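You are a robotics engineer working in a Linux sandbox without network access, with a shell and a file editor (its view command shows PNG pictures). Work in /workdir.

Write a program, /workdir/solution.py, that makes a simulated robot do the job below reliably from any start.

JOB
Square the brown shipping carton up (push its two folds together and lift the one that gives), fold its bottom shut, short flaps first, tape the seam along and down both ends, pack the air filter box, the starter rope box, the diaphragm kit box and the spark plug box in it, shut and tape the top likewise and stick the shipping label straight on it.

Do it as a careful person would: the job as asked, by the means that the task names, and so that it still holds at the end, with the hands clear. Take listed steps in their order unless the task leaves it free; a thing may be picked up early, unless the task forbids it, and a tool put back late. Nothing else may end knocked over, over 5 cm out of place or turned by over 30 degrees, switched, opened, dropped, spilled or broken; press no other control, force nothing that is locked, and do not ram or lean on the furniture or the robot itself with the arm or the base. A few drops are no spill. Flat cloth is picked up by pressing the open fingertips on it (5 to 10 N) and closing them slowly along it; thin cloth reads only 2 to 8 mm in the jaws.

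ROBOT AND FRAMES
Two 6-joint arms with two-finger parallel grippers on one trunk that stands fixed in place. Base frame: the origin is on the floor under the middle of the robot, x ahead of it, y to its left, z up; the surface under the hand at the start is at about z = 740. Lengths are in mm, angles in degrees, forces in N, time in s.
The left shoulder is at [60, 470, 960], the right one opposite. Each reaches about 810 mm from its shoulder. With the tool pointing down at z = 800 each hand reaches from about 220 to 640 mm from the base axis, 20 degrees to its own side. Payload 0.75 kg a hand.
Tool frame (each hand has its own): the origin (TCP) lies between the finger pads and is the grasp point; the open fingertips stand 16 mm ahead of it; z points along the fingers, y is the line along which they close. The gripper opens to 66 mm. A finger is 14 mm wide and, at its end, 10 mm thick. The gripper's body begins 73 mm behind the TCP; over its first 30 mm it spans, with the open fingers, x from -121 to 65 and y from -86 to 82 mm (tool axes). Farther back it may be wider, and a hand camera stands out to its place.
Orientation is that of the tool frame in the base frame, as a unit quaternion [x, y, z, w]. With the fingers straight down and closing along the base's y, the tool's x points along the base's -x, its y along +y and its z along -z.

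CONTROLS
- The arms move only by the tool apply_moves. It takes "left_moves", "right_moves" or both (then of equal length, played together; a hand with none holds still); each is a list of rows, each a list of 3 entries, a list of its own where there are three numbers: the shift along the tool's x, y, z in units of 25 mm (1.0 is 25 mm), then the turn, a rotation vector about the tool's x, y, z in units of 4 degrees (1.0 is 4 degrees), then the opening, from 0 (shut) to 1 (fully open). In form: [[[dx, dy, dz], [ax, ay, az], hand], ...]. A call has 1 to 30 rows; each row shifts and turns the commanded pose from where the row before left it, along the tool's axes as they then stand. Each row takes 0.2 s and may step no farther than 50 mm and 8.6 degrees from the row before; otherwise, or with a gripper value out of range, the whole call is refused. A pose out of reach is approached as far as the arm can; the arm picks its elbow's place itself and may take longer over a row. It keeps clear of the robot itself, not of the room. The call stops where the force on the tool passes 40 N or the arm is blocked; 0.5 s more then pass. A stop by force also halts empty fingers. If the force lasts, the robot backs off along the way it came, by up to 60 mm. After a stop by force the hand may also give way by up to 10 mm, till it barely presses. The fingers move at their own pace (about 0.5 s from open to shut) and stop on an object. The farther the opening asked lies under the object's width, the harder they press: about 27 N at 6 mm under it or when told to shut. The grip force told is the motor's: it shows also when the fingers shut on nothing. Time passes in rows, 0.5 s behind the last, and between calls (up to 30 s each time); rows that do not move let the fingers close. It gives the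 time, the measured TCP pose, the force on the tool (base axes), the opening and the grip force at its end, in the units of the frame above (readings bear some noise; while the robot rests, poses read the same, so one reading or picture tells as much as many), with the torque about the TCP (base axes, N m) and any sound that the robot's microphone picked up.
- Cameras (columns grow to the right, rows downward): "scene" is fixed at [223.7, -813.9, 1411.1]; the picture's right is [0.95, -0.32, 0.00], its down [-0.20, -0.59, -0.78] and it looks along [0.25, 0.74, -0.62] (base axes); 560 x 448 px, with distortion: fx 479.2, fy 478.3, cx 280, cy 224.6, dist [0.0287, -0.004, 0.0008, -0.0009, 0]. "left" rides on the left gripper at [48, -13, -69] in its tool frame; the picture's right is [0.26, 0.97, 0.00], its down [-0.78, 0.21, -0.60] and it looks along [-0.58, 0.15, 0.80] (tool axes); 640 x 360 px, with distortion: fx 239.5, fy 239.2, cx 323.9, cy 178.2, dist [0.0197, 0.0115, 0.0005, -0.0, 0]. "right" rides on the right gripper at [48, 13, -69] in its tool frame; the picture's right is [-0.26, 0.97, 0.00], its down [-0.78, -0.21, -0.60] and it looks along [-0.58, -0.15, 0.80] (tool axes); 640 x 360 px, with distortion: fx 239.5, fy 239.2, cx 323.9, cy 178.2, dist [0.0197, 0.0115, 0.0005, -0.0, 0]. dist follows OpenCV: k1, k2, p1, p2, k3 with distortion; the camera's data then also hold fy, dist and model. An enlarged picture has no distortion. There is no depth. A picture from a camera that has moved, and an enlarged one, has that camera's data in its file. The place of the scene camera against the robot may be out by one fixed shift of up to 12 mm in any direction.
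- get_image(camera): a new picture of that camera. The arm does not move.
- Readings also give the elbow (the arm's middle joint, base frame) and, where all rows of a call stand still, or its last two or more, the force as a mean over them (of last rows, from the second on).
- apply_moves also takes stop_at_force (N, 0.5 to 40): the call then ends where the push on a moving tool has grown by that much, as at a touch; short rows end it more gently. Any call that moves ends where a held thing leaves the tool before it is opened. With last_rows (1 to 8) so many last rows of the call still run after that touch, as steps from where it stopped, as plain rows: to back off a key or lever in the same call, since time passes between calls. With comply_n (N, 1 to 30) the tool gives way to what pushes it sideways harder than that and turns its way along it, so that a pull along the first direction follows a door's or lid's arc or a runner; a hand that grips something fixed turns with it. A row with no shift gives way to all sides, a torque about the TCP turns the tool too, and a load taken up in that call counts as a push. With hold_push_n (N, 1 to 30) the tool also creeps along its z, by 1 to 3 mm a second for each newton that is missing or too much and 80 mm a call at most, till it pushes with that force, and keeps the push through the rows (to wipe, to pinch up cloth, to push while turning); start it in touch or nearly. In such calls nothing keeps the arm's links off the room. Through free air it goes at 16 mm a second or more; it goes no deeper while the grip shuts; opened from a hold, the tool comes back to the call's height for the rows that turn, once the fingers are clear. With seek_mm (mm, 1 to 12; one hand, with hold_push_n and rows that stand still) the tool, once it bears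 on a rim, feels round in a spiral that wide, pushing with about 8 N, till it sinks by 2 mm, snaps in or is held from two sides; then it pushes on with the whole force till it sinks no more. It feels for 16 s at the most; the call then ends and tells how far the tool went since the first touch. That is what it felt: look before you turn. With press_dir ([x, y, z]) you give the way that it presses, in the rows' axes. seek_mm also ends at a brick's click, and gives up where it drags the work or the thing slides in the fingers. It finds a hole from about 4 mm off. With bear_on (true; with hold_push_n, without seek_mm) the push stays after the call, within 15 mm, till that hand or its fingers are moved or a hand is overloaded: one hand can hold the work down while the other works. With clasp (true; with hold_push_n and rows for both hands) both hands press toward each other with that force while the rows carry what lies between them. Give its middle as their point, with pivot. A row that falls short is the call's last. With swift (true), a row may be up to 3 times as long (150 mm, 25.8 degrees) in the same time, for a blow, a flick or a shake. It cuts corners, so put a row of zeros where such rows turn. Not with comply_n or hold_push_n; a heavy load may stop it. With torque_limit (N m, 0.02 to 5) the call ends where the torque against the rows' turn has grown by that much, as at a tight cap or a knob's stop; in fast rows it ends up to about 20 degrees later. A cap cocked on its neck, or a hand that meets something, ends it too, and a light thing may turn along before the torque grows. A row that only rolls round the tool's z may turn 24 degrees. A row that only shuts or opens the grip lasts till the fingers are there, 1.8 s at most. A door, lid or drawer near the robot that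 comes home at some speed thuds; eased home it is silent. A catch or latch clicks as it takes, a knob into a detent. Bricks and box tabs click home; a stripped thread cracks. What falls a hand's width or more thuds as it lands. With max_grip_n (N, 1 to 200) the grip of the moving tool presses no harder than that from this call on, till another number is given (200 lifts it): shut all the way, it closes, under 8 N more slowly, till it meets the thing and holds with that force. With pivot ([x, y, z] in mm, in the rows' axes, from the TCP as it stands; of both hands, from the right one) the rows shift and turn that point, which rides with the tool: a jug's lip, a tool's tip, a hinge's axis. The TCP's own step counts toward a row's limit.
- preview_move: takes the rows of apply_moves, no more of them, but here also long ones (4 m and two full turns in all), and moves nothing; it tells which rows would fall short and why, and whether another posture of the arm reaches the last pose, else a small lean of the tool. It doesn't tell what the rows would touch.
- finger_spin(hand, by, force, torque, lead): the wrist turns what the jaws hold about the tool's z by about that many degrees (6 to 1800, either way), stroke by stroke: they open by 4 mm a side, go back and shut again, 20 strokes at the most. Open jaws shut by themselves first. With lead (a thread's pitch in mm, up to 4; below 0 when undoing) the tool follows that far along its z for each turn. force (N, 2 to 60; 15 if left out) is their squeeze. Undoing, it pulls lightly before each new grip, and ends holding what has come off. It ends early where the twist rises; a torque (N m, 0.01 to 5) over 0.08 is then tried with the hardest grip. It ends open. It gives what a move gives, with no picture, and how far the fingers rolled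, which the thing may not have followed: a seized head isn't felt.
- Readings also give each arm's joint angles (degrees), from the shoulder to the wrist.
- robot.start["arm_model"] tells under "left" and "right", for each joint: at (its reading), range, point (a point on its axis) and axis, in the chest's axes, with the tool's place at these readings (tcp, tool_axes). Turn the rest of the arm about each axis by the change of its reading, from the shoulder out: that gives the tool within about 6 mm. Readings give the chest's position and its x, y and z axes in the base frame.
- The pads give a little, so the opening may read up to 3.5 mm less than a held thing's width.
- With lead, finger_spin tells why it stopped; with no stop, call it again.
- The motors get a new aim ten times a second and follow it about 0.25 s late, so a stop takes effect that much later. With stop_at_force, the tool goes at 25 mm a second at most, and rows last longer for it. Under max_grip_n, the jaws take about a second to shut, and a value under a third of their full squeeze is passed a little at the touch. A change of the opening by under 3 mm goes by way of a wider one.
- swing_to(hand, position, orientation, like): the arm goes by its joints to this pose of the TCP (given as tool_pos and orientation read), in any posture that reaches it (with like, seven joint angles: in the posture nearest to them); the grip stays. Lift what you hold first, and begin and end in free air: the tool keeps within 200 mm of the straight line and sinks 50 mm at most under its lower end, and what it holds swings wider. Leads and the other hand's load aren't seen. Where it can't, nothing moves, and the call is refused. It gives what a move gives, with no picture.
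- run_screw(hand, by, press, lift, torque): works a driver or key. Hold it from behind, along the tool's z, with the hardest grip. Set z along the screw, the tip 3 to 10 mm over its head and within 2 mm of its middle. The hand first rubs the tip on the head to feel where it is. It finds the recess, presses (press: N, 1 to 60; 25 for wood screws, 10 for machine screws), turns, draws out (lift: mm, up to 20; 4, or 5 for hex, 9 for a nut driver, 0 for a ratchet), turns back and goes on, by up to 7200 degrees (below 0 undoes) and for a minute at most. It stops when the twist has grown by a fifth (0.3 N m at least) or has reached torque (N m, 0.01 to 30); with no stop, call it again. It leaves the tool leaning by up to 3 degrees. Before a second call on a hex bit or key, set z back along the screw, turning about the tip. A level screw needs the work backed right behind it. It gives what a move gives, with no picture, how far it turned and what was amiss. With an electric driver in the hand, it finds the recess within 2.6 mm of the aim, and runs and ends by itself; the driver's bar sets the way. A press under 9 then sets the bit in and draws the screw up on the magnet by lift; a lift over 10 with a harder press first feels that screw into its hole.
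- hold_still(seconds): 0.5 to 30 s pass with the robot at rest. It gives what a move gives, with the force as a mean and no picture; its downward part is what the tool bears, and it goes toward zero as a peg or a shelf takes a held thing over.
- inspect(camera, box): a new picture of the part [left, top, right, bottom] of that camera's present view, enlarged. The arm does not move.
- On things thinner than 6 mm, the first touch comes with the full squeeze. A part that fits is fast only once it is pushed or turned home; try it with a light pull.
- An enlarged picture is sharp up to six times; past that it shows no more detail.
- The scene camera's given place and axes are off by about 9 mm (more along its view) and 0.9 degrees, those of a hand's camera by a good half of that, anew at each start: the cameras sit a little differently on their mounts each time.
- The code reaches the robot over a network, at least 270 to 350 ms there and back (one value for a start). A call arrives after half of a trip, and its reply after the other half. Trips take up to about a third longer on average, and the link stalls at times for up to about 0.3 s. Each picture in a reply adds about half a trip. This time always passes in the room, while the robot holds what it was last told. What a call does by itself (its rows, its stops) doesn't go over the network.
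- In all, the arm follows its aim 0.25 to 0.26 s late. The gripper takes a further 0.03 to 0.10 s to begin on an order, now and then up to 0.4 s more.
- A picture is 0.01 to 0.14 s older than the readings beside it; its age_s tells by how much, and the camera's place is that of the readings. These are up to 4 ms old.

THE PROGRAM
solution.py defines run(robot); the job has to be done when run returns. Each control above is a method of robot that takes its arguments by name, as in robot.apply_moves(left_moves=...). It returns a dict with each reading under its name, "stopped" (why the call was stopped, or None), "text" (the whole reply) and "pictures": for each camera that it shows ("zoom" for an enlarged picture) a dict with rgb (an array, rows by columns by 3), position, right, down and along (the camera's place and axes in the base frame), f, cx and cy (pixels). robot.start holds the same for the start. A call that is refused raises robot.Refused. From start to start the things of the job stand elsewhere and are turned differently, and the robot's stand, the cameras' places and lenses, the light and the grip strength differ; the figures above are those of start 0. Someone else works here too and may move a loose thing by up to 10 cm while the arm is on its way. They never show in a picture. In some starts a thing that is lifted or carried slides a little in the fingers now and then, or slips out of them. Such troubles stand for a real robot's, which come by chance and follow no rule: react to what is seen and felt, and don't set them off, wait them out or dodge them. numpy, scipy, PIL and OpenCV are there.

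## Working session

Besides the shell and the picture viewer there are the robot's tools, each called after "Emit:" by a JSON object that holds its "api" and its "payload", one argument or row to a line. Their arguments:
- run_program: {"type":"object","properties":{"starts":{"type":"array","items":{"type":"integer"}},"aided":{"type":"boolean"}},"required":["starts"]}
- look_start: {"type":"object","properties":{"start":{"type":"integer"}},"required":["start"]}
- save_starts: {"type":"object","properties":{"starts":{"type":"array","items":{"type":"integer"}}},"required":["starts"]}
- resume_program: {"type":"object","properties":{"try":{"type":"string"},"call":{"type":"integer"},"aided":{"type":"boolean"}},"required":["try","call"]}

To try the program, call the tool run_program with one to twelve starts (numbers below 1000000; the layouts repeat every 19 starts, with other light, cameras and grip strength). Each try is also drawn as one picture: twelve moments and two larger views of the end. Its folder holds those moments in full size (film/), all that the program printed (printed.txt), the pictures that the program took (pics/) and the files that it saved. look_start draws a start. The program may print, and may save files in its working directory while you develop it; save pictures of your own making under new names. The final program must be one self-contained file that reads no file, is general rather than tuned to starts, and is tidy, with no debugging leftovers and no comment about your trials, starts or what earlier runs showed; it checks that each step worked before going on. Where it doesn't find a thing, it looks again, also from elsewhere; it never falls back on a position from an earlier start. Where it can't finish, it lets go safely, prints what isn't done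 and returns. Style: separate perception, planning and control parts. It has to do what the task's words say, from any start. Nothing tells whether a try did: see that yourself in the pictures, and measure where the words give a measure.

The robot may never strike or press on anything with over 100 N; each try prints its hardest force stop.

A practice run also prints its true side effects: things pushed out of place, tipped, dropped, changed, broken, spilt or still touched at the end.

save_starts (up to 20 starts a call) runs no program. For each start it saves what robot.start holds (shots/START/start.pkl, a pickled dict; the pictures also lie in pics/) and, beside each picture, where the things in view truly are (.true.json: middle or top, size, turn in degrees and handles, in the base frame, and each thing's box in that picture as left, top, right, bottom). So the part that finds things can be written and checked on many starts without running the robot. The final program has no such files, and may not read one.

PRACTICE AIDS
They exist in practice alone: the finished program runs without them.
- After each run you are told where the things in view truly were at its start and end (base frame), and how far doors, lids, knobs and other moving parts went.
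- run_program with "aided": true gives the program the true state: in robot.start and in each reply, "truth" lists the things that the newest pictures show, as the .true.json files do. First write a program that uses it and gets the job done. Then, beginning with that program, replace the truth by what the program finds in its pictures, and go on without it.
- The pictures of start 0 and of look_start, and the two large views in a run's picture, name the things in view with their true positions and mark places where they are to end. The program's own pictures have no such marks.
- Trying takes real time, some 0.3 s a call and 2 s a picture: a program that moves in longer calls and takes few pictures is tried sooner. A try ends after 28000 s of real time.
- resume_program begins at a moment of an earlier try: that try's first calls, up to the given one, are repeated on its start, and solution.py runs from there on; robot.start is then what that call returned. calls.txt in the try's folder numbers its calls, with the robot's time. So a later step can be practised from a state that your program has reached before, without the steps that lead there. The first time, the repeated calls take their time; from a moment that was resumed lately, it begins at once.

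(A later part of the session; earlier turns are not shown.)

```bash
cd /workdir; cat src/d_control.py; cat dev/full.py
```

```text
# ======================================================================================
# Control
# ======================================================================================

# The joints' stiffness (N m a degree), their friction (degrees), and the sag and added friction
# (degrees) that come with each metre of the arm's overhang.
STIFFNESS = vec(1.3, 4.6, 4.8, 0.65, 1.5, 0.15)
FRICTION = vec(0.17, 0.12, 0.34, 0.2, 0.22, 0.19)
SAG, LOAD_FRICTION = vec(0, 1.22, 0.85, 2.72, 1.35, 0), vec(0, 0.77, 0.24, 0, 0, 0)
SHOULDER, ELBOW, WRIST = 1, 2, 4
ARM_WEIGHT, SHOULDER_TORQUE, MOST_STRAIN = 10.5, 15.0, 0.975
ROW_STEP, ROW_TURN, ROWS_PER_CALL = 49.0, 8.4, 30


class Stopped(Failure):
    """The robot ended a move early."""


class Arm:
    """One arm: takes true poses and turns them into rows for the robot."""

    def __init__(self, hand, start):
        self.hand, self.calibration = hand, Calibration(hand)
        self.update(start)
        self.ordered = self.read          # the pose that the robot has been told
        self.aim = self.joints.copy()     # the true joint angles that are wanted
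        self.lean = np.zeros(6)           # the share of each joint's friction that the order makes up for
        self.trim = np.zeros(6)           # what the order adds for sag that the model misses
        self.contact = TIP * UP           # the point, in tool axes, with which it pushes
        self.push = np.zeros(3)           # the force with which it pushes there
        self.weight = None                # a held thing's centre of mass in tool axes, and its weight
        self.load = ()                    # points on the held thing, in tool axes
        self.opening = min(self.width, FULL_OPENING)

    def update(self, reply):
        def value(name):
            return reply[f"{self.hand}_{name}"]

        self.read = Pose(value("tool_pos"), Rotation.from_quat(value("orientation")).as_matrix())
        self.joints = np.delete(np.array(value("joint angles"), float), 2)
        self.force = np.array(reply.get(f"{self.hand}_mean force", value("contact_force")), float)
        self.width = float(value("width"))

    def set_calibration(self, calibration):
        self.aim = self.aim + calibration.joint_zero - self.calibration.joint_zero
        self.calibration = calibration

    def pose_at(self, q):
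        return forward(self.hand, q).shifted(self.calibration.base_shift)

    @property
    def pose(self):
        """Where the tool truly is."""
        return self.calibration.tool(self.read, self.joints)

    @property
    def touch(self):
        """Where the point with which it pushes truly is."""
        return self.pose @ self.contact

    @property
    def goal(self):
        """Where the tool is wanted."""
        return self.pose_at(self.aim)

    def solve(self, pose, near=None, room=1.5):
        """True joint angles for a true pose, or None."""
        near = self.aim if near is None else near
        found = [q for q in postures(self.hand, pose.shifted(-self.calibration.base_shift))
                 if joint_room(q - self.calibration.joint_zero) >= room]
        return min(found, key=lambda q: np.abs(q - near)[3:].sum(), default=None)

    def trace(self, path, near=None, room=1.5, partly=False):
        """Joint angles along a path of poses. Where a pose is out of reach or the wrist would flip,
        it gives None, or with partly it stays at the last pose that it reaches."""
        track = [self.aim if near is None else near]
        for pose in path:
            q = self.solve(pose, track[-1], room)
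            if q is None or np.abs(q - track[-1]).max() > 70:
                return (track + track[-1:] * len(path))[1:len(path) + 1] if partly else None
            track.append(q)
        return track[1:]

    def burden(self, q):
        """For each joint, the arm's own overhang (m) and the torque that a held thing asks."""
        elbow, wrist, tool = arm_points(self.hand, q)
        overhang = sum(joint_torques(self.hand, q, point, weight * UP) * (np.arange(6) < count)
                       for point, weight, count in ((elbow, 0.8, 2), (wrist, 1.0, 3), (tool.pos, 0.7, 6)))
        middle, weight = self.weight or (np.zeros(3), 0.0)
        return overhang, joint_torques(self.hand, q, tool @ middle, weight * UP)

    def strain(self, q):
        """The torque that the shoulder bears, as a part of the most that it can lift."""
        overhang, held = self.burden(q)
        return -(ARM_WEIGHT * overhang[SHOULDER] + held[SHOULDER]) / SHOULDER_TORQUE

    def order_for(self, q, last):
        """The pose to order so that the joints, with their sag and friction, go from last to q."""
        self.lean = np.where(np.abs(q - last) > 0.1, np.sign(q - last), self.lean)
        self.aim = q
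        overhang, held = self.burden(q)
        motors = q - self.calibration.joint_zero + self.trim + SAG * overhang
        motors += self.lean * (FRICTION + LOAD_FRICTION * np.abs(overhang))
        motors += (held + joint_torques(self.hand, q, forward(self.hand, q) @ self.contact, self.push)) / STIFFNESS
        return forward(self.hand, np.clip(motors, JOINT_RANGE[:, 0] + 0.3, JOINT_RANGE[:, 1] - 0.3))

    def rows_needed(self, start, goal):
        """A strained shoulder and a nearly straight elbow can only move slowly."""
        return max((start[SHOULDER] - goal[SHOULDER]) / (1.0 if self.strain(start) > 0.9 else 6.0),
                   abs(goal[ELBOW] - start[ELBOW]) / np.interp(start[ELBOW], (40, 90), (2.5, 9.0)))

    def row_to(self, pose):
        step = self.ordered.inv() @ pose
        self.ordered = pose
        return [(step.pos / 25).tolist(), (rotvec_of(step.rot) / 4).tolist(), float(np.clip(self.opening / FULL_OPENING, 0, 1))]

    @property
    def stand(self):
        """The true joint angles."""
        q = self.solve(self.pose, self.joints, room=-30)
        return self.joints + self.calibration.joint_zero if q is None else q


class Rig:
    """Both arms, the cameras and the microphone."""

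    def __init__(self, robot):
        self.robot = robot
        self.arms = {hand: Arm(hand, robot.start) for hand in HANDS}
        self.left, self.right = self.arms["left"], self.arms["right"]
        self.reply, self.sounds = robot.start, []

    def take(self, reply):
        self.reply = reply
        for arm in self.arms.values():
            arm.update(reply)
        for sounds in re.findall(r"^heard: (.*)$", reply["text"], re.MULTILINE):
            self.sounds += re.findall(r"\w+", sounds)
        return reply

    def play(self, tracks, openings=None, pushes=None, **options):
        """Runs joint tracks together, each with its pushes; all three go by hand.

        A stop also slackens the other arm, so that is told its order again. After a stop by
        force of an arm that is stretched out, where friction reads as force, it goes on.
        """
        for hand, opening in (openings or {}).items():
            self.arms[hand].opening = opening
        count = max(len(track) for track in tracks.values())
        stations = [{self.arms[hand]: (track[min(k, len(track) - 1)], pushes[hand][k] if pushes else np.zeros(3))
                     for hand, track in tracks.items()} for k in range(count)]
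        for _ in range(4):
            stopped, reached = self.send(stations, options)
            if not stopped:
                return
            stations = stations[reached:]
            for arm in self.arms.values():
                if arm.hand not in tracks:
                    self.send([{arm: (arm.aim, arm.push)}], {})
            if "passed its limit" not in stopped or all(arm.aim[ELBOW] > 80 for arm in stations[0]):
                break
        raise Stopped(stopped)

    def send(self, stations, options):
        """Sends the rows for the stations. Gives the reason of a stop, or None, and the station it was bound for."""
        arms = list(stations[0])
        orders, bound_for = {arm: [arm.ordered] for arm in arms}, [0]
        last = {arm: arm.aim if arm.push.any() else arm.stand for arm in arms}
        for k, station in enumerate(stations):
            ends, parts = {}, 1
            for arm, (q, push) in station.items():
                slow, arm.push = arm.rows_needed(arm.aim, q), push
                ends[arm] = arm.order_for(q, last[arm])
                last[arm] = np.where(np.abs(q - last[arm]) > 0.1, q, last[arm])
                parts = max(parts, int(max(slow, *np.divide(orders[arm][-1].gap(ends[arm]), (ROW_STEP, ROW_TURN)))) + 1)
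            bound_for += [k] * parts
            for arm in arms:
                orders[arm] += [orders[arm][-1].toward(ends[arm], part / parts) for part in range(1, parts + 1)]
        for first in range(0, len(bound_for) - 1, ROWS_PER_CALL):
            moves = {f"{arm.hand}_moves": [arm.row_to(pose) for pose in orders[arm][first + 1:first + 1 + ROWS_PER_CALL]]
                     for arm in arms}
            try:
                reply = self.take(self.robot.apply_moves(**moves, **options))
            except self.robot.Refused as refusal:
                for arm in arms:
                    arm.ordered, arm.aim = orders[arm][first], arm.stand
                raise Stopped(str(refusal)) from None
            stopped = reply["stopped"] or next((f"{key}: {reply[key]}" for key in reply if "out of reach" in key), None)
            if stopped:
                row = re.search(r"row (\d+)", stopped)
                k = min(first + (int(row.group(1)) if row else ROWS_PER_CALL), len(bound_for) - 1)
                for arm in self.arms.values():
                    arm.ordered = arm.read if "measured one" in stopped else orders[arm][k] if arm in arms else arm.ordered
                for arm in arms:
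                    arm.aim, arm.push = arm.stand, np.zeros(3)
                return stopped, bound_for[k]
        return None, len(stations)

    def swing(self, hand, q):
        """A short move by the joints, through free air. It tells the order outright, where rows only tell changes.

        The robot refuses some poses, so it offers others near it.
        """
        arm, nudges = self.arms[hand], (np.zeros(6), vec(0, 0, -3, 0, 0, 0), vec(2, 0, 0, 9, 0, -9), vec(-2, -2, 0, -9, 0, 9))
        for goal in (q + size * nudge for size in (1, 2) for nudge in nudges):
            order = arm.order_for(goal, arm.stand)
            with contextlib.suppress(self.robot.Refused):
                reply = self.take(self.robot.swing_to(hand=hand, position=order.pos.tolist(), like=np.insert(goal, 2, 0).tolist(),
                                                      orientation=Rotation.from_matrix(order.rot).as_quat().tolist()))
                arm.ordered = order
                if reply["stopped"]:
                    arm.ordered, arm.aim = arm.read, arm.stand
                    raise Stopped(reply["stopped"])
                return
        arm.aim = arm.stand
        self.play({hand: [q]})

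    def travel(self, hand, track, opening=None):
        """Runs a joint track through free air. Rows cannot steer a nearly straight wrist, so it swings across there."""
        openings = None if opening is None else {hand: opening}
        stretches = [(straight, list(part)) for straight, part in itertools.groupby(track, key=lambda q: abs(q[WRIST]) < 13)]
        for k, (straight, part) in enumerate(stretches):
            if not straight:
                self.play({hand: part}, openings)
            else:
                for q in part[5:-2:6] + [stretches[k + 1][1][0] if k + 1 < len(stretches) else part[-1]]:
                    self.swing(hand, q)
        if stretches[-1][0]:
            self.play({hand: track[-1:]}, openings)

    def move(self, step=20.0, turn=6.0, openings=None, partly=False, **stations):
        """Moves the named hands together along straight lines through their stations.

        A station is a pose, or a pose and the force with which the hand pushes there.
        """
        keys = {hand: [(self.arms[hand].goal, self.arms[hand].push)] +
                [key if isinstance(key, tuple) else (key, np.zeros(3)) for key in stations[hand]] for hand in stations}
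        paths, pushes = {hand: [] for hand in keys}, {hand: [] for hand in keys}
        for k in range(1, len(next(iter(keys.values())))):
            count = max(len(line(keys[hand][k - 1][0], keys[hand][k][0], step=step, turn=turn)) for hand in keys)
            for hand in keys:
                (start, before), (end, after) = keys[hand][k - 1:k + 1]
                paths[hand] += [start.toward(end, part / count) for part in range(1, count + 1)]
                pushes[hand] += list(np.linspace(before, after, count + 1)[1:])
        tracks = {hand: self.arms[hand].trace(path, partly=partly) for hand, path in paths.items()}
        for hand, track in tracks.items():
            if track is None:
                raise Failure(f"the {hand} hand cannot reach along its way to {paths[hand][-1].pos.round()}")
        self.play(tracks, openings, pushes)

    def grip(self, hand, opening, rows=4, **options):
        """Opens or shuts the fingers and gives their opening."""
        arm = self.arms[hand]
        self.play({hand: [arm.aim] * rows}, {hand: opening}, {hand: [arm.push] * rows}, **options)
        return arm.width

    def settle(self, *hands, within=1.5, tries=3):
        """In free air, trims the orders till the tools are where they are wanted."""
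        for _ in range(tries):
            off = [self.arms[h] for h in hands if max(np.divide(self.arms[h].pose.gap(self.arms[h].goal), (1, 0.5))) > within]
            if not off:
                return
            for arm in off:
                arm.trim = arm.trim + 0.6 * np.clip(arm.aim - arm.stand, -3, 3)
            self.play({arm.hand: [arm.aim] for arm in off})

    def wait(self, seconds):
        self.take(self.robot.hold_still(seconds=seconds))

    def look(self, hand):
        """A new picture of the hand's camera, with its calibrated pose."""
        view, arm = View(self.robot.get_image(camera=hand)["pictures"][hand]), self.arms[hand]
        view.hand, view.read, view.joints, view.tool, view.opening = hand, arm.read, arm.joints, arm.pose, arm.width
        view.pose = arm.calibration.camera(view.told, arm.read, arm.joints)
        return view
"""dev driver: real perception, truth only for the log"""
from h import *
import h,traceback
def thing_err(T,n,P,per=180):
    t=T.get(n)
    return '?' if t is None or P is None else f"{P.pos[0]-t['centre'][0]:.0f},{P.pos[1]-t['centre'][1]:.0f},{wrap(P.yaw-t['yaw'],per):.0f}"
class Dev(Job):
    def say(s,*a):
        rb=s.rig.robot
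        with open('notes.txt','a') as f: print(f"[{rb.n} t{s.rig.reply['t']:.0f} c{time.process_time():.0f}]",*a,file=f)
    def truth(s,tag,look=True):
        rb=s.rig.robot
        if not rb.truth: return s.say(tag,s.carton and tell(s.carton),heard(s.rig))
        if look: rb.get_image(camera='scene')
        T=rb.truth; o=[]
        try:
            c=true_carton(s.rig,False)
            if s.carton: o+=['true',tell(c),'err',(s.carton.pose.pos-c.pose.pos).round(),round(wrap(s.carton.pose.yaw-c.pose.yaw),1)]
            elif s.flat: o+=['flat',c.front.pos[:2].round(),round(c.front.yaw),'c',round(c.corner),'err',(s.flat.pos-c.front.pos)[:2].round(),round(wrap(s.flat.yaw-c.front.yaw),1)]
        except Exception as e: o+=['no carton']
        s.say(tag,*o,heard(s.rig))
    def things(s,tag):
        T=s.rig.robot.truth
        s.say(tag,*[f"{n[:3]}{b[0].pos[:2].round().astype(int)}{b[0].yaw:.0f}({thing_err(T,n,b[0])})" for n,b in s.boxes.items()],'gun',thing_err(T,'red tape gun',s.gun,360),'label',thing_err(T,'shipping label',s.label))
def wrapm(name,kind):
    def f(s,*a,**k):
        try: r=getattr(Job,name)(s,*a,**k)
        except Failure as e:
            s.say('FAIL in',name,e); raise
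        tag=name+' '+' '.join(str(np.round(x)) if isinstance(x,(int,float,np.ndarray)) else x[:3] if isinstance(x,str) else '' for x in a[:4])
        if kind=='c': s.truth(tag)
        elif kind=='n': s.truth(tag,False)
        elif kind=='t': s.things(tag)
        elif kind=='r': s.say(tag,r)
        return r
    setattr(Dev,name,f)
for n in 'calibrate_arms slide_flat shut_short_flaps shut_long_flaps spread_long_flaps tape_seam lift_gun put_gun_down peel_label lay_label recover pack'.split(): wrapm(n,'c')
for n in 'see_carton see_flat carry check_tape check_label'.split(): wrapm(n,'n')
for n in 'survey see_box see_gun fetch_box put_box_down'.split(): wrapm(n,'t')
for n in 'press_folds lift_fold take_box gun_has_slid'.split(): wrapm(n,'r')
_look=Rig.look
def look(rig,hand):
    v=_look(rig,hand); os.makedirs('views',exist_ok=True); keep(f'views/{rig.robot.n:04d}',v,rig); return v
Rig.look=look
def _sfg(s):
    try: Job.see_fallen_gun(s)
    finally:
        t=s.rig.robot.truth.get('red tape gun'); s.say('fallen gun',s.gun.pos,'handle',s.gun@HANDLE,'hub',s.gun.rot[:,2],'true',t and (t['centre'],t['handles'],t['tilt']),heard(s.rig))
Dev.see_fallen_gun=_sfg
def slim(v):
    v.__dict__.pop('masks',None); return v
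def drive(robot,first=None,last=99,cls=Dev,before=None):
    rig,st=begin(robot,'*' if first is None else first); job=cls(rig); k0=0
    if st: vars(job).update(st['job']); k0=st.get('k',0)
    if before: before(job)
    steps=job.steps()
    for k in range(k0,min(last+1,len(steps))):
        job.say('==',k,steps[k][0])
        try: job.persist(steps[k][1])
        except Failure: print('NOT DONE from',k,steps[k][0]); break
        except Exception: print(traceback.format_exc()[-900:]); break
        state={a:b for a,b in vars(job).items() if a!='rig'}
        if k>0: state.pop('views',None)
        else: state['views']=[slim(v) for v in job.views]
        import io,contextlib
        with contextlib.redirect_stdout(io.StringIO()): checkpoint(rig,f's{k+1}',job=state,k=k+1)
        job.say('CK',f's{k+1}','call',rig.robot.n)
    else: print('steps done to',k)
    return job
def save_state(job,name,k):
    state={a:b for a,b in vars(job).items() if a not in('rig','views')}
    checkpoint(job.rig,name,job=state,k=k)
def true_gun(rig,at):
    """roller (x,y,z) and tilt in the standing carton's axes"""
    g=rig.robot.truth['red tape gun']; c=at.inv()@np.array(g['centre'],float); d=c-at.inv()@np.array(g['handles'][0],float)
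    tilt=np.degrees(np.arctan2(d[0],-d[2]))-bearing(-HANDLE); P=Pose(c,gun_at(0,0,tilt).rot); return P@ROLLER,tilt,np.degrees(np.arcsin(d[1]/94))
def watch(job):
    rig=job.rig; mv=rig.move
    def move(**k):
        mv(**k)
        if 'right' in k and job.gun_in_hand and abs(rig.right.pose.rot[2,2])<.6 and (job.carton.standing.inv()@rig.right.touch)[0]<0:
            rig.robot.get_image(camera='scene'); at=job.carton.standing
            try: ta=true_carton(rig,False).standing
            except Exception: ta=at
            r,t,sk=true_gun(rig,ta); G=at.inv()@rig.right.pose@job.gun_in_hand; b=G@ROLLER
            job.say(f"  roller true{r.round()} t{t:.0f} s{sk:.0f}{'' if 'red tape gun' in rig.robot.fresh else '?'} bel{b.round()} t{np.degrees(np.arctan2(G.rot[0,0],-G.rot[2,0])):.0f} w{rig.right.width}",heard(rig))
    rig.move=move
def unwatch(job): job.rig.__dict__.pop('move',None)
def ends(job,tag):
    at=job.carton.standing; rig=job.rig
    for hand in HANDS:
        p=at@vec(-SIDE[hand]*END,0,15); arm=rig.arms[hand]
        q=next(viewpoints(arm,p,230,bearing(SIDE[hand]*at.rot[:,0]),32,job.space(arms=True)),None)
        if q is None: continue
        try: job.go(hand,q,FULL_OPENING)
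        except Failure: continue
        v=rig.look(hand); c=np.clip(v.project(p),(110,62),(530,298))
        z=rig.robot.inspect(camera=hand,box=[int(c[0]-107),int(c[1]-60),int(c[0]+107),int(c[1]+60)])['pictures']['zoom']['rgb']
        cv2.imwrite(f'end_{tag}_{hand}.png',np.asarray(z)[::-1,::-1,::-1]); job.rest(hand)

class Probe(Dev):
    def tape_seam(s):
        s.rig.robot.get_image(camera='scene'); s.rig.look('right'); watch(s)
        try: super().tape_seam()
        finally: unwatch(s)
        s.rig.robot.get_image(camera='scene'); s.rig.look('right')
    def peel_label(s):
        super().peel_label(); s.rig.look('right')
    def check_tape(s):
        try: super().check_tape()
        finally: ends(s,'top' if s.carton.roll==0 else 'bot')
START=int(os.getcwd().split('start')[-1]) if 'start' in os.getcwd() else -1
```

```bash
cd /workdir; cat src/c_things.py
```

```text
# ======================================================================================
# Perception: finding things by their outlines
# ======================================================================================

def outline_points(view, parts):
    """Points on the parts' joint outline, as blends of their corner points, with its outward normals."""
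    points, blends, normals, first = np.concatenate(parts), [], [], 0
    for part in parts:
        pixels = view.project(part)
        hull = cv2.convexHull(np.float32(pixels), returnPoints=False).ravel()
        for a, b in zip(hull, np.roll(hull, -1)):
            along = pixels[b] - pixels[a]
            count = min(int(np.linalg.norm(along) / 5 + 0.5), 24)
            for share in (np.arange(count) + 0.5) / max(count, 1):
                blends.append(np.bincount((first + a, first + b), (1 - share, share), len(points)))
                normal = unit((along[1], -along[0]))
                normals.append(normal * np.sign(normal @ (pixels[a] - pixels.mean(0))))
        first += len(part)
    blends, normals = np.reshape(blends, (-1, len(points))), np.reshape(normals, (-1, 2))
    pixels = view.project(blends @ points)
    outer = ~at_pixels(silhouette(view, parts), pixels + 3 * normals) | ~view.shows(pixels)
    return blends[outer], normals[outer]


def mask_edges(view, mask, pixels, normals, reach):
    """Where the mask ends near each pixel, along its normal; the colours place that to a part of a pixel."""
    steps = np.arange(-reach - 4, reach + 4.5)
    inside = at_pixels(mask, pixels[:, None] + steps[:, None] * normals[:, None]).astype(float)
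    fall = np.lib.stride_tricks.sliding_window_view(inside, 8, axis=1) @ np.repeat((0.25, -0.25), 4)
    places = steps[:fall.shape[1]] + 3.5
    best = (fall - 0.3 * np.abs(places) / reach).argmax(1)
    rough, fine = pixels + places[best, None] * normals, np.linspace(-3, 3, 13)
    colours = sample(view.smooth, rough[:, None] + fine[:, None] * normals[:, None])
    change = np.linalg.norm(np.diff(colours, axis=1), axis=2) ** 3 + 1e-6
    shift = change @ (fine[1:] - 0.25) / change.sum(1)
    return rough + shift[:, None] * normals, fall[np.arange(len(best)), best] > 0.7


class Fit:
    """A model fitted to its outline in pictures, each with a mask of the thing.

    The model gives the thing's convex parts for some values. "seen" is the share of the outline
    that the pictures show, "met" the share of that which the fit meets, and "doubt" how far
    each value may be off.
    """

    def __init__(self, sights, model, start, spread, reaches=(12, 5, 3), within=1.5, hidable=True):
        self.values = start = np.array(start, float)
        hidden = [grown(view.masks["robot"] & ~mask, 3) & hidable for view, mask in sights]
        for reach in reaches:
            parts, matches, shown, total = model(self.values), [], 0, 0
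            for (view, mask), robot in zip(sights, hidden):
                blends, normals = outline_points(view, parts)
                pixels = view.project(blends @ np.concatenate(parts))
                found, good = mask_edges(view, mask, pixels, normals, reach)
                clear = view.shows(pixels, 4) & ~at_pixels(robot, pixels)
                good &= clear & view.shows(found, 4) & ~at_pixels(robot, found)
                matches.append((view, blends[good], found[good], normals[good]))
                shown, total = shown + clear.sum(), total + len(clear)

            def misses(values):
                points = np.concatenate(model(values))
                return np.concatenate([((view.project(blends @ points) - found) * normals).sum(1) for view, blends, found, normals in matches])

            solution = least_squares(lambda values: np.r_[softened(misses(values), reach / 4), (values - start) / spread],
                                     self.values, x_scale=spread, max_nfev=6)
            self.values = solution.x
        self.seen, self.met = shown / max(total, 1), (np.abs(misses(self.values)) < within).sum() / max(shown, 1)
        self.doubt = 2 * np.sqrt(np.diag(np.linalg.inv(solution.jac.T @ solution.jac)))


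def filled(mask):
    hull = cv2.convexHull(np.int32(outline_of(mask)))
    return cv2.fillConvexPoly(np.zeros(mask.shape, np.uint8), hull, 1) > 0


def patches(view, colour, level, size, near=None, gaps=0.05):
    """The patches of a colour that would be a thing of about that size (mm) at that height: each filled, with its place.

    Gaps of up to twice that share of the size are bridged.
    """
    gaps = 1 + int(gaps * size * view.focal[0] / max(view.pose.pos[2] - level, 110))
    for blob in blobs(grown(grown(view.masks[colour], gaps), -gaps), 80)[:8]:
        blob = filled(blob)
        place = view.on_level(pixels_of(blob).mean(0), level)[0]
        span = np.sqrt(blob.sum()) * ((place - view.pose.pos) @ view.pose.rot[:, 2]) / view.focal[0]
        within = np.hypot(*(place - near)[:2]) < 170 if near is not None else 190 < place[0] < 800 and abs(place[1]) < 720
        if within and 0.5 * size < span < 1.9 * size:
            yield blob, place


def best_fit(fits, seen=0.6, met=0.7):
    return max((fit for fit in fits if fit.seen > seen and fit.met > met and fit.doubt[:3].max() < 6), key=lambda fit: fit.met, default=None)


def with_pale_print(view, blob):
    """A box's patch with the white band and the glare that belong to it."""
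    pale = view.masks["pale"] & grown(blob, int(np.sqrt(blob.sum()) / 2.5))
    return filled(blobs(grown(grown(blob | pale, 1), -1), 1)[0])


def find_box(view, name, near=None, tumbled=False, others=()):
    """A box on the table outside the other things' blocks, as its pose and half sizes, or None.

    One that has tumbled may lie on any face.
    """
    def pose(values, half):
        return on_table(*values, TABLE + half[2])

    flat, found = BOXES[name], []
    for patch, place in patches(view, BOX_COLOURS[name], TABLE + 1.3 * flat[2], 2 * np.sqrt(flat[0] * flat[1]), near, gaps=0.2):
        if any(off_block(place, *block) < 15 for block in others):
            continue
        for handicap, half in zip((0, 0.08, 0.08), (flat, flat[[0, 2, 1]], flat[[1, 2, 0]]) if tumbled else (flat,)):
            for blob in (with_pale_print(view, patch), patch):
                reach = np.sqrt(blob.sum()) / 5
                fit = best_fit([Fit([(view, blob)], lambda values: [pose(values, half) @ corners(half)], (*place[:2], yaw), (30, 30, 40),
                                    (max(reach, 8), max(reach / 2, 5), 4), 1 + reach / 12) for yaw in (0, 45, 90, 135)], seen=0.5, met=0.6)
                if fit:
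                    found.append((fit.met - handicap, (pose(fit.values, half), half)))
                    if fit.met > 0.85:
                        break
    return max(found, key=lambda pair: pair[0])[1] if found else None


def box_in_carton(view, name, carton):
    """Whether the view shows the box's colour inside the open carton."""
    inside = carton.standing @ (corners(vec(HALF_LENGTH, HALF_WIDTH, 0))[::2] + SHORT_HINGE * UP)
    return (view.masks[BOX_COLOURS[name]] & silhouette(view, [inside])).sum() > 150


def find_label(view, near=None, level=LABEL_LEVEL):
    """The pose of the label that lies flat at that height, or None. Its y points away from the robot."""
    fits = []
    for blob, place in patches(view, "white", level, 93, near):
        fits += [Fit([(view, blob)], lambda values: [on_table(*values, level) @ corners(LABEL_HALF)[::2]],
                     (*place[:2], yaw), (30, 30, 40), (16, 6, 4), 2.5) for yaw in (-135, -90, -45, 0)]
    fit = best_fit(fits)
    return fit and on_table(*fit.values[:2], wrap(fit.values[2] + 90, 180) - 90, level)


def gun_reds():
    """The gun's red parts: the rounded handle and the face of the hub."""
    handle = [(x * (HANDLE_HALF[0] - inset), y * width, z * height) for x, y, z in corners(np.ones(3))
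              for inset, width, height in ((4, 11, 10), (4, 6, 15), (0, 7, 11))]
    hub = [(HUB_RADIUS * cosd(a), HUB_RADIUS * sind(a), 27) for a in range(0, 360, 15)]
    return HANDLE + handle, ROLL + hub


def find_gun(view, near=None):
    """The pose of the tape gun as it lies with its roll up, or None."""
    red, reds, fits = view.masks["red"], gun_reds(), []
    spine = HANDLE + np.linspace(-1, 1, 12)[:, None] * (55, 0, 0)
    for _, place in patches(view, "red", GUN_LEVEL + 27, 66, None if near is None else near @ ROLL):
        poses = [on_table(*place[:2], yaw, GUN_LEVEL) @ Pose(-ROLL) for yaw in range(-180, 180, 4)]
        covered = [(at_pixels(red, pixels) & view.shows(pixels)).mean() for pixels in (view.project(pose @ spine) for pose in poses)]
        start = poses[np.argmax(np.convolve(covered, (1, 2, 3, 2, 1), "same"))]
        fits.append(Fit([(view, red)], lambda values: [on_table(*values, GUN_LEVEL) @ part for part in reds],
                        (*start.pos[:2], start.yaw), (30, 30, 20), (16, 8, 5), 3))
    fit = best_fit(fits, seen=0.55)
    return fit and on_table(*fit.values, GUN_LEVEL)


def find_fallen_gun(views, near):
    """The pose of the tape gun near that point, in any way that it can come to rest; or None."""
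    (handle, hub), cover = gun_reds(), []
    roll = ROLL + [(ROLL_RADIUS * cosd(a), ROLL_RADIUS * sind(a), z) for a in range(0, 360, 30) for z in (-24, 24)]
    for view in views:
        red, hidden = view.masks["red"], view.masks["robot"]
        cover.append([worth[2::4, 2::4] for worth in (np.select((red, hidden), (2.0, 0.0), -2.0),
                                                      np.select((red, view.masks["table"], view.masks["carton"]), (-1.0, -2.0, 0.5)))])

    def reds(gun, view):
        return [gun @ handle, gun @ hub] if (view.pose.pos - gun @ hub[0]) @ gun.rot[:, 2] > 20 else [gun @ handle]

    def overlap(rest, place):
        gun, total = on_table(*place) @ rest, 0.0
        for view, (red_worth, roll_worth) in zip(views, cover):
            red = silhouette(view, reds(gun, view), 4)
            total += red_worth[red].sum() + roll_worth[silhouette(view, [gun @ roll], 4) & ~red].sum()
        return total

    def likeliest(rest):
        anchors = [rest @ HANDLE, rest @ hub.mean(0)]
        places = [np.r_[(view.on_level(middle, TABLE + anchor[2])[0] - rot_z(yaw) @ anchor)[:2], yaw]
                  for view in views for middle in [pixels_of(blob).mean(0) for blob in blobs(view.masks["red"], 120)[:3]]
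                  for anchor in anchors for yaw in range(0, 360, 15)]
        place = max((place for place in places if np.hypot(*(place - near)[:2]) < 400), key=functools.partial(overlap, rest), default=near)
        for size in (16, 8, 8, 4):
            place = max((place + size * vec(*step) for step in itertools.product((-1, 0, 1), (-1, 0, 1), (-0.5, 0, 0.5))),
                        key=functools.partial(overlap, rest))
        return rest, place

    rest, place = max(map(likeliest, GUN_RESTS), key=lambda pair: overlap(*pair))
    count = min(len(reds(on_table(*place) @ rest, view)) for view in views)
    fit = best_fit([Fit([(view, view.masks["red"]) for view in views], lambda values: [on_table(*values) @ rest @ part for part in (handle, hub)[:count]],
                        place, (15, 15, 10), (10, 6, 4), 3)], seen=0.35, met=0.6)
    return fit and on_table(*fit.values) @ rest


def find_held_gun(view, hold):
    """The gun's pose in the tool's axes, near that hold, from its handle between the fingers; or None."""
    handle = np.maximum(gun_reds()[0], (-135, -99, -99))
    redness = view.smooth @ (1, -2, 1)
    patch = next(iter(blobs(grown(grown(redness > max(0.25 * np.percentile(redness, 97), 20), -2), 2), 3000)), None)
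    if patch is None:
        return None

    def slid(values):
        return Pose(values[:3], rot_y(values[3]) @ rot_z(values[4])) @ hold

    fits = [Fit([(view, filled(patch))], lambda values: [view.tool @ slid(values) @ handle], (along, 0, down, pitch, 0),
                (15, 2, 15, 12, 3), (30, 12, 5), 2.5, hidable=False) for down, pitch in ((0, 0), (12, 8), (25, 18)) for along in (0, -15, 15)]
    fit = best_fit(fits, seen=0.25, met=0.55)
    return fit and slid(fit.values)


def fit_carton(sights, carton, place):
    """The fit of the carton's place, corner and open flaps, with the carton that it gives."""
    shear = 2 if min(carton.flaps[wall, BOTTOM] for wall in WALLS) >= 80 else 15
    loose = [flap for flap, angle in carton.flaps.items() if angle < 80 and carton.flap(*flap).rot[2, 1] > 0.3]

    def model(values):
        return Carton.resting(*values[:3], carton.roll, {**carton.flaps, **dict(zip(loose, values[4:]))}, values[3])

    fit = Fit(sights, lambda values: model(values).parts(), (*place, carton.corner, *(carton.flaps[flap] for flap in loose)),
              (30, 30, 12, shear, *(1 + min(abs(carton.flaps[flap]), 8) for flap in loose)), (18, 8, 4), 2)
    fit.carton = model(fit.values)
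    return fit


def likely_places(sights, carton):
    """The places round the carton's supposed one where its shape covers the most card and the least else."""
    worths = [np.where(mask, 1.0, np.where(view.masks["robot"], 0.0, -2.0))[2::4, 2::4] for view, mask in sights]
    thought = vec(*carton.pose.pos[:2], carton.pose.yaw)
    shape = on_table(*thought).inv() @ carton.parts()

    def overlap(place):
        return sum(worth[silhouette(view, on_table(*place) @ shape, 4)].sum() for (view, _), worth in zip(sights, worths))

    steps = itertools.product(range(-120, 121, 24), range(-120, 121, 24), range(-36, 37, 12))
    return sorted((thought + step for step in steps), key=overlap)[-4:]


def find_carton(views, guesses):
    """The carton, fitted from the ways in which it may stand; None if it is not seen."""
    sights = [(view, grown(grown(view.masks["carton"], 1), -1)) for view in views]
    fit = best_fit([fit_carton(sights, carton, (*carton.pose.pos[:2], carton.pose.yaw)) for carton in guesses], seen=0.35, met=0.6)
    fit = fit or best_fit([fit_carton(sights, carton, place) for carton in guesses
                           for place in likely_places(sights, carton)], seen=0.35, met=0.5)
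    return fit and fit.carton


def gone_from(view, parts):
    """Whether the view shows bare table where those parts should be."""
    cover = grown(silhouette(view, parts), -10) & ~view.masks["robot"]
    return (cover & view.masks["table"]).sum() > 0.04 * cover.sum() + 100


def tape_share(views, points, normal, across):
    """At what share of the points a view shows another hue than on the card 45 mm to their side; None if none shows them."""
    shown, differs = np.zeros((2, len(points)), bool)
    for view in views:
        for side in (1, -1):
            pair = view.project(np.stack([points + 8 * side * across, points + 48 * side * across]))
            sight = view.pose.pos - points
            clear = (view.shows(pair) & ~at_pixels(view.masks["robot"], pair)).all(0) & (sight @ normal > 0.3 * np.linalg.norm(sight, axis=1))
            logs = np.log(sample(view.smooth, pair) + 4)
            hues = logs[..., ::2] - logs[..., 1:2]
            shown |= clear
            differs |= clear & (np.linalg.norm(hues[0] - hues[1], axis=1) > 0.09)
    return differs.sum() / shown.sum() if shown.sum() >= 3 else None


class TableMap:
    """Which cells of the table's plane were seen to be bare table, and which were seen white."""

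    CELL = 10.0
    PLACES = np.stack([*np.mgrid[180:820:CELL, -300:700:CELL], np.full((64, 100), TABLE)], -1)

    def __init__(self, views):
        self.bare, self.white = np.zeros((2, *self.PLACES.shape[:2]), bool)
        for view in views:
            sight = self.PLACES - view.pose.pos
            pixels = view.project(self.PLACES)
            shown = view.shows(pixels) & (sight @ view.pose.rot[:, 2] > 100) & (np.linalg.norm(sight, axis=2) < -2.6 * sight[..., 2])
            self.bare |= shown & at_pixels(grown(view.masks["table"], -1), pixels)
            self.white |= shown & at_pixels(view.masks["white"], pixels)

    def all_in(self, cells, points):
        index = np.round((points - self.PLACES[0, 0])[:, :2] / self.CELL).astype(int)
        return ((index >= 0) & (index < cells.shape)).all() and cells[tuple(index.T)].all()

    def covered_by(self, blocks, margin):
        return np.any([off_block(self.PLACES, pose, half + (0, 0, 100)) < margin for pose, half in blocks], axis=0)

    def usable(self, loose):
        """The cells where a thing can be put, once the loose blocks are out of the way."""
        table = grown(grown(self.bare, -1), 1)
        return grown(grown(table | (self.covered_by(loose, 25) & filled(table)), 2), -3)

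    def board(self, known):
        """Blocks for the white board that leans back on its foot behind the things, if it was seen."""
        found = blobs(self.white & ~grown(grown(self.bare, -1), 1) & ~self.covered_by(known, 35) & (self.PLACES[..., 0] > 540), 40)
        if not found:
            return []
        x, y, _ = self.PLACES[found[0]].T
        foot = y[x < x.min() + 60]
        return [(Pose((x.min() - 10 + back + 100, (foot.min() + foot.max()) / 2, TABLE)), vec(100, np.ptp(foot) / 2 + 30, height))
                for back, height in ((0, 60), (25, 130), (60, 280))]
```

```bash
cd /workdir; grep -n "GUN\|ROLL\|HANDLE" src/a_geometry.py; cat dev/t_h.py; cat dev/h.py
```

```text
346:GUN_LEVEL, GUN_WEIGHT = TABLE + 29, 4.5
347:GUN_MASS_CENTRE, ROLL, ROLL_RADIUS, ROLLER, ROLLER_RADIUS = vec(30, 0, 0), vec(35.5, 8.5, 0), 55.0, vec(141.5, -51, 0), 12.0
348:HANDLE, HANDLE_HALF, HUB_RADIUS = vec(-88.5, -17, 0), vec(65, 11, 15), 37.0
349:GUN_BLOCKS = ([(Pose(HANDLE), HANDLE_HALF), (Pose((110, -38, 0)), vec(44, 25, 29))] +
350:              [(Pose(ROLL, rot_z(turn)), vec(52, 22, 29)) for turn in range(0, 180, 45)])
352:GUN_RESTS = [Pose(29 * UP), Pose(29 * UP, rot_x(180)),
from h import *
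import re
def true_hold(v):
    g=v.truth.get('red tape gun')
    if g is None: return None
    return v.tool.inv()@np.array(g['centre'],float), v.tool.inv()@np.array(g['handles'][0],float)
if __name__=='__main__':
  run=sys.argv[1]; ns=[int(m.group(1)) for l in open(f'../runs/{run}/notes.txt') for m in [re.match(r'\[(\d+) .*gun_has_slid',l)] if m][int(sys.argv[2]):int(sys.argv[3])]
  H=GUN_GRIP.inv(); print('nominal centre',H.pos,'handle',H@HANDLE); ims=[]
  for n in ns:
    v=load(f'../runs/{run}/views/{n:04d}.view'); t=true_hold(v); f=find_held_gun(v,H)
    print(n,'w',v.opening,'z',v.tool.pos[2].round(),'true',t and (t[0]-H.pos,t[1]-H@HANDLE),'fit',f and (f.pos-H.pos,f@HANDLE-H@HANDLE,f@ROLLER-H@ROLLER))
    im=v.rgb[...,::-1].copy(); hd=np.maximum(gun_reds()[0],(-135,-99,-99))
    for P,c in((H,(255,255,0)),(f,(0,255,0))):
        if P: cv2.polylines(im,[cv2.convexHull(np.int32(v.project(v.tool@P@hd)))],True,c)
    ims.append(im)
  sheet(ims[:6],2,(560,315))
"""development harness"""
import pickle,os,sys,time,glob
import numpy as np
np.set_printoptions(precision=1,suppress=True,linewidth=200)
import lib
from lib import *
DRY=False
class Counted:
    def __init__(s,robot,n=0):
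        s._r=robot; s.heard=[]; s.n=n; s.start=robot.start; s.Refused=robot.Refused; s.truth={}; s._t(robot.start); s.log=open('log.txt','a')
    def _t(s,r):
        for t in r.get('truth',[]) or []: s.truth[t['name'].replace('brown shipping carton ','').replace('brown shipping ','')]=t
        s.fresh={t['name'].replace('brown shipping carton ','').replace('brown shipping ','') for t in r.get('truth',[]) or []}
    def __getattr__(s,k):
        f=getattr(s._r,k)
        def g(**kw):
            s.n+=1
            try: r=f(**kw)
            except s.Refused as e:
                s.log.write(f"#{s.n} {k} REFUSED {e} {str(kw)[:300]}\n"); s.log.flush(); print('REFUSED',s.n,k,str(e)[:200]); raise
            s._t(r)
            if 'left_tool_pos' in r:
                o={a:b for a,b in kw.items() if not a.endswith('_moves')}
                s.log.write(f"#{s.n} {k} {o} rows={[len(kw[a]) for a in kw if a.endswith('_moves')]} t={r['t']} L{r['left_tool_pos']} F{r['left_contact_force']} w{r['left_width']} R{r['right_tool_pos']} F{r['right_contact_force']} w{r['right_width']} stop={r['stopped']} q{[round(a) for h in HANDS for a in np.delete(r[h+'_joint angles'],2)]} g{r['left_finger_force']},{r['right_finger_force']}\n")
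                extra=[l for l in r['text'].split('\n') if not l.startswith(('left_','right_','chest','t:','truth')) and l.strip() and 'joints allow' not in l]
                if any('out of reach' in l for l in extra): print('SHORT',s.n,[l for l in extra if 'out of reach' in l][0][-110:])
                s.heard+=[f'{s.n}:'+l[7:] for l in extra if l.startswith('heard')]
                if extra: s.log.write('   '+' | '.join(extra)[:600]+'\n')
            else: s.log.write(f"#{s.n} {k} {kw}\n")
            s.log.flush()
            return r
        return g
def checkpoint(rig,name,**state):
    rig.wait(0.5); rb=rig.robot; rig.robot=None; rep=rig.reply; rig.reply=None
    pickle.dump(dict(rig=rig,n=rb.n,t=rep['t'],state=state,truth=rb.truth),open(f'ck_{name}.pkl','wb')); rig.robot=rb; rig.reply=rep
    print('CK',name,os.path.basename(os.getcwd()),'call',rb.n,'t',rep['t'])
def begin(robot,name='*'):
    """fresh rig, or that of the checkpoint that matches the resumed moment"""
    if robot.start['t']<0.01: return Rig(Counted(robot)),None
    st=os.path.basename(os.getcwd()).split('_')[1]
    for f in sorted(glob.glob(f'/workdir/runs/*_{st}*/ck_{name}.pkl'),reverse=True):
        d=pickle.load(open(f,'rb'))
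        if abs(d['t']-robot.start['t'])<40 and all(np.abs(d['rig'].arms[h].read.pos-robot.start[h+'_tool_pos']).max()<4.0 for h in HANDS):
            rig=d['rig']
            for a in rig.arms.values():
                for k,v in vars(Arm(a.hand,robot.start)).items(): a.__dict__.setdefault(k,v)
                if a.push is None: a.push=np.zeros(3)
            rig.sounds=[]
            rig.robot=Counted(robot,d['n']); rig.robot.truth={**d['truth'],**rig.robot.truth}; rig.take(robot.start); print('resumed',f[14:]); return rig,d['state']
    raise SystemExit(f"no checkpoint at t={robot.start['t']}")
def keep(name,view,rig=None):
    sm=view.smooth; view.smooth=None; view.__dict__.pop("masks",None)
    if rig: view.truth={k:rig.robot.truth[k] for k in rig.robot.fresh}
    pickle.dump(view,open(name+'.view','wb')); view.smooth=sm; return view
def load(f):
    v=pickle.load(open(f,'rb')); v.smooth=cv2.GaussianBlur(v.rgb.astype(np.float32),(0,0),0.6); return v
def show(rig,tag='',hs=HANDS):
    for h in hs:
        a=rig.arms[h]; print(f"{tag} t={rig.reply['t']} {h[0]} p{a.pose.pos} d{a.pose.pos-a.goal.pos} r{rotvec_of(a.pose.rot@a.goal.rot.T)} F{a.force} w{a.width}",rig.reply['stopped'] or '')
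def angles(rig):
    T=rig.robot.truth; o=[]
    for k in ('right wall','left wall','back wall'):
        if k in rig.robot.fresh: o.append(f"{k[0]}W={T[k]['now']:.0f}")
    for e in ('bottom','top'):
        o.append(e[0].upper()+'['+' '.join(f"{s[0]}{T[f'{s} {e} flap']['now']:.0f}" for s in ('left','right','front','back') if f'{s} {e} flap' in rig.robot.fresh)+']')
    c=T.get('carton')
    if c: o.append(f"c{[int(v) for v in c['centre']]} y{c['yaw']:.0f} t{c['tilt']}"+('' if 'carton' in rig.robot.fresh else '?'))
    return ' '.join(o)
def zoom(rig,hand,v,p,half=53):
    c=v.project(p); c=np.clip(c,(half,half*9/16),(640-half,360-half*9/16)); return rig.look(hand,[c[0]-half,c[1]-half*9/16,c[0]+half,c[1]+half*9/16])
def gun_truth(rig):
    g=rig.robot.truth['red tape gun']; return g
def true_carton(rig,look=True):
    """carton from truth: any walls in view"""
    if look: rig.look('scene')
    T=rig.robot.truth; fr=rig.robot.fresh; pts=[]
    names={'front':'carton','left':'left wall','right':'right wall','back':'back wall'}
    th=[(180-T[n]['now'] if w=='back' else T[n]['now']) for w,n in names.items() if n in fr and w!='front']
    flaps={(w,e):T[f'{w} {en} flap']['now'] for w in WALLS for e,en in((BOTTOM,'bottom'),(TOP,'top')) if f'{w} {en} flap' in T}
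    c=Carton(Pose(),np.mean(th) if th else 90,flaps); Pn=c.panels()
    for w,n in names.items():
        if n in fr: pts.append((Pn[w][0].pos,T[n]['centre']))
        for e,en in((BOTTOM,'bottom'),(TOP,'top')):
            n=f'{w} {en} flap'
            if n in fr: pts+= [(Pn[w,e][0].pos,T[n]['centre']),(c.flap(w,e).pos,T[n]['pivot'])]
    A,B=np.array(pts,float).transpose(1,0,2); R=Rotation.align_vectors(B-B.mean(0),A-A.mean(0))[0].as_matrix()
    c.pose=Pose(B.mean(0)-R@A.mean(0),R); c.rms=np.abs(c.pose@A-B).max(); return c
def tell(c):
    R=c.pose.rot; return f"K{c.pose.pos.round().astype(int)} y{c.pose.yaw:.0f} Z{np.round(R[:2,2]*57.3).astype(int)} c{c.corner:.0f} "+' '.join(f"{'BT'[e>0]}[{' '.join(f'{c.flaps[w,e]:.0f}' for w in WALLS)}]" for e in(BOTTOM,TOP))
def heard(rig):
    h,rig.robot.heard=rig.robot.heard,[]; return ' '.join(h)
def cal14():
    d=pickle.load(open('/workdir/runs/056_start14/ck_lspot.pkl','rb')); C={h:d['rig'].arms[h].calibration for h in HANDS}; V={}
    for f in glob.glob('/workdir/runs/008_start14/*.view'):
        v=load(f); v.pose=C[v.hand].camera(v.told,v.read,v.joints); V[os.path.basename(f)[:-5]]=v
    return V
def dots(im,v,pts,col=(255,255,0),s=1):
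    for p in v.project(np.reshape(pts,(-1,3))):
        if np.abs(p).max()<3000: cv2.circle(im,tuple(((p+.5)*s).astype(int).tolist()),1,col,-1)
def edges_of(pose,half,n=12):
    c=corners(np.asarray(half,float)); return pose@np.concatenate([np.linspace(c[i],c[i^k],n) for i in range(8) for k in(1,2,4) if i<i^k])
def sheet(ims,cols,size=None):
    if size: ims=[cv2.resize(i,size,interpolation=cv2.INTER_AREA) for i in ims]
    ims=list(ims)+[ims[0]*0]*(-len(ims)%cols); cv2.imwrite('/workdir/v/a.png',cv2.vconcat([cv2.hconcat(ims[k:k+cols]) for k in range(0,len(ims),cols)]))
```

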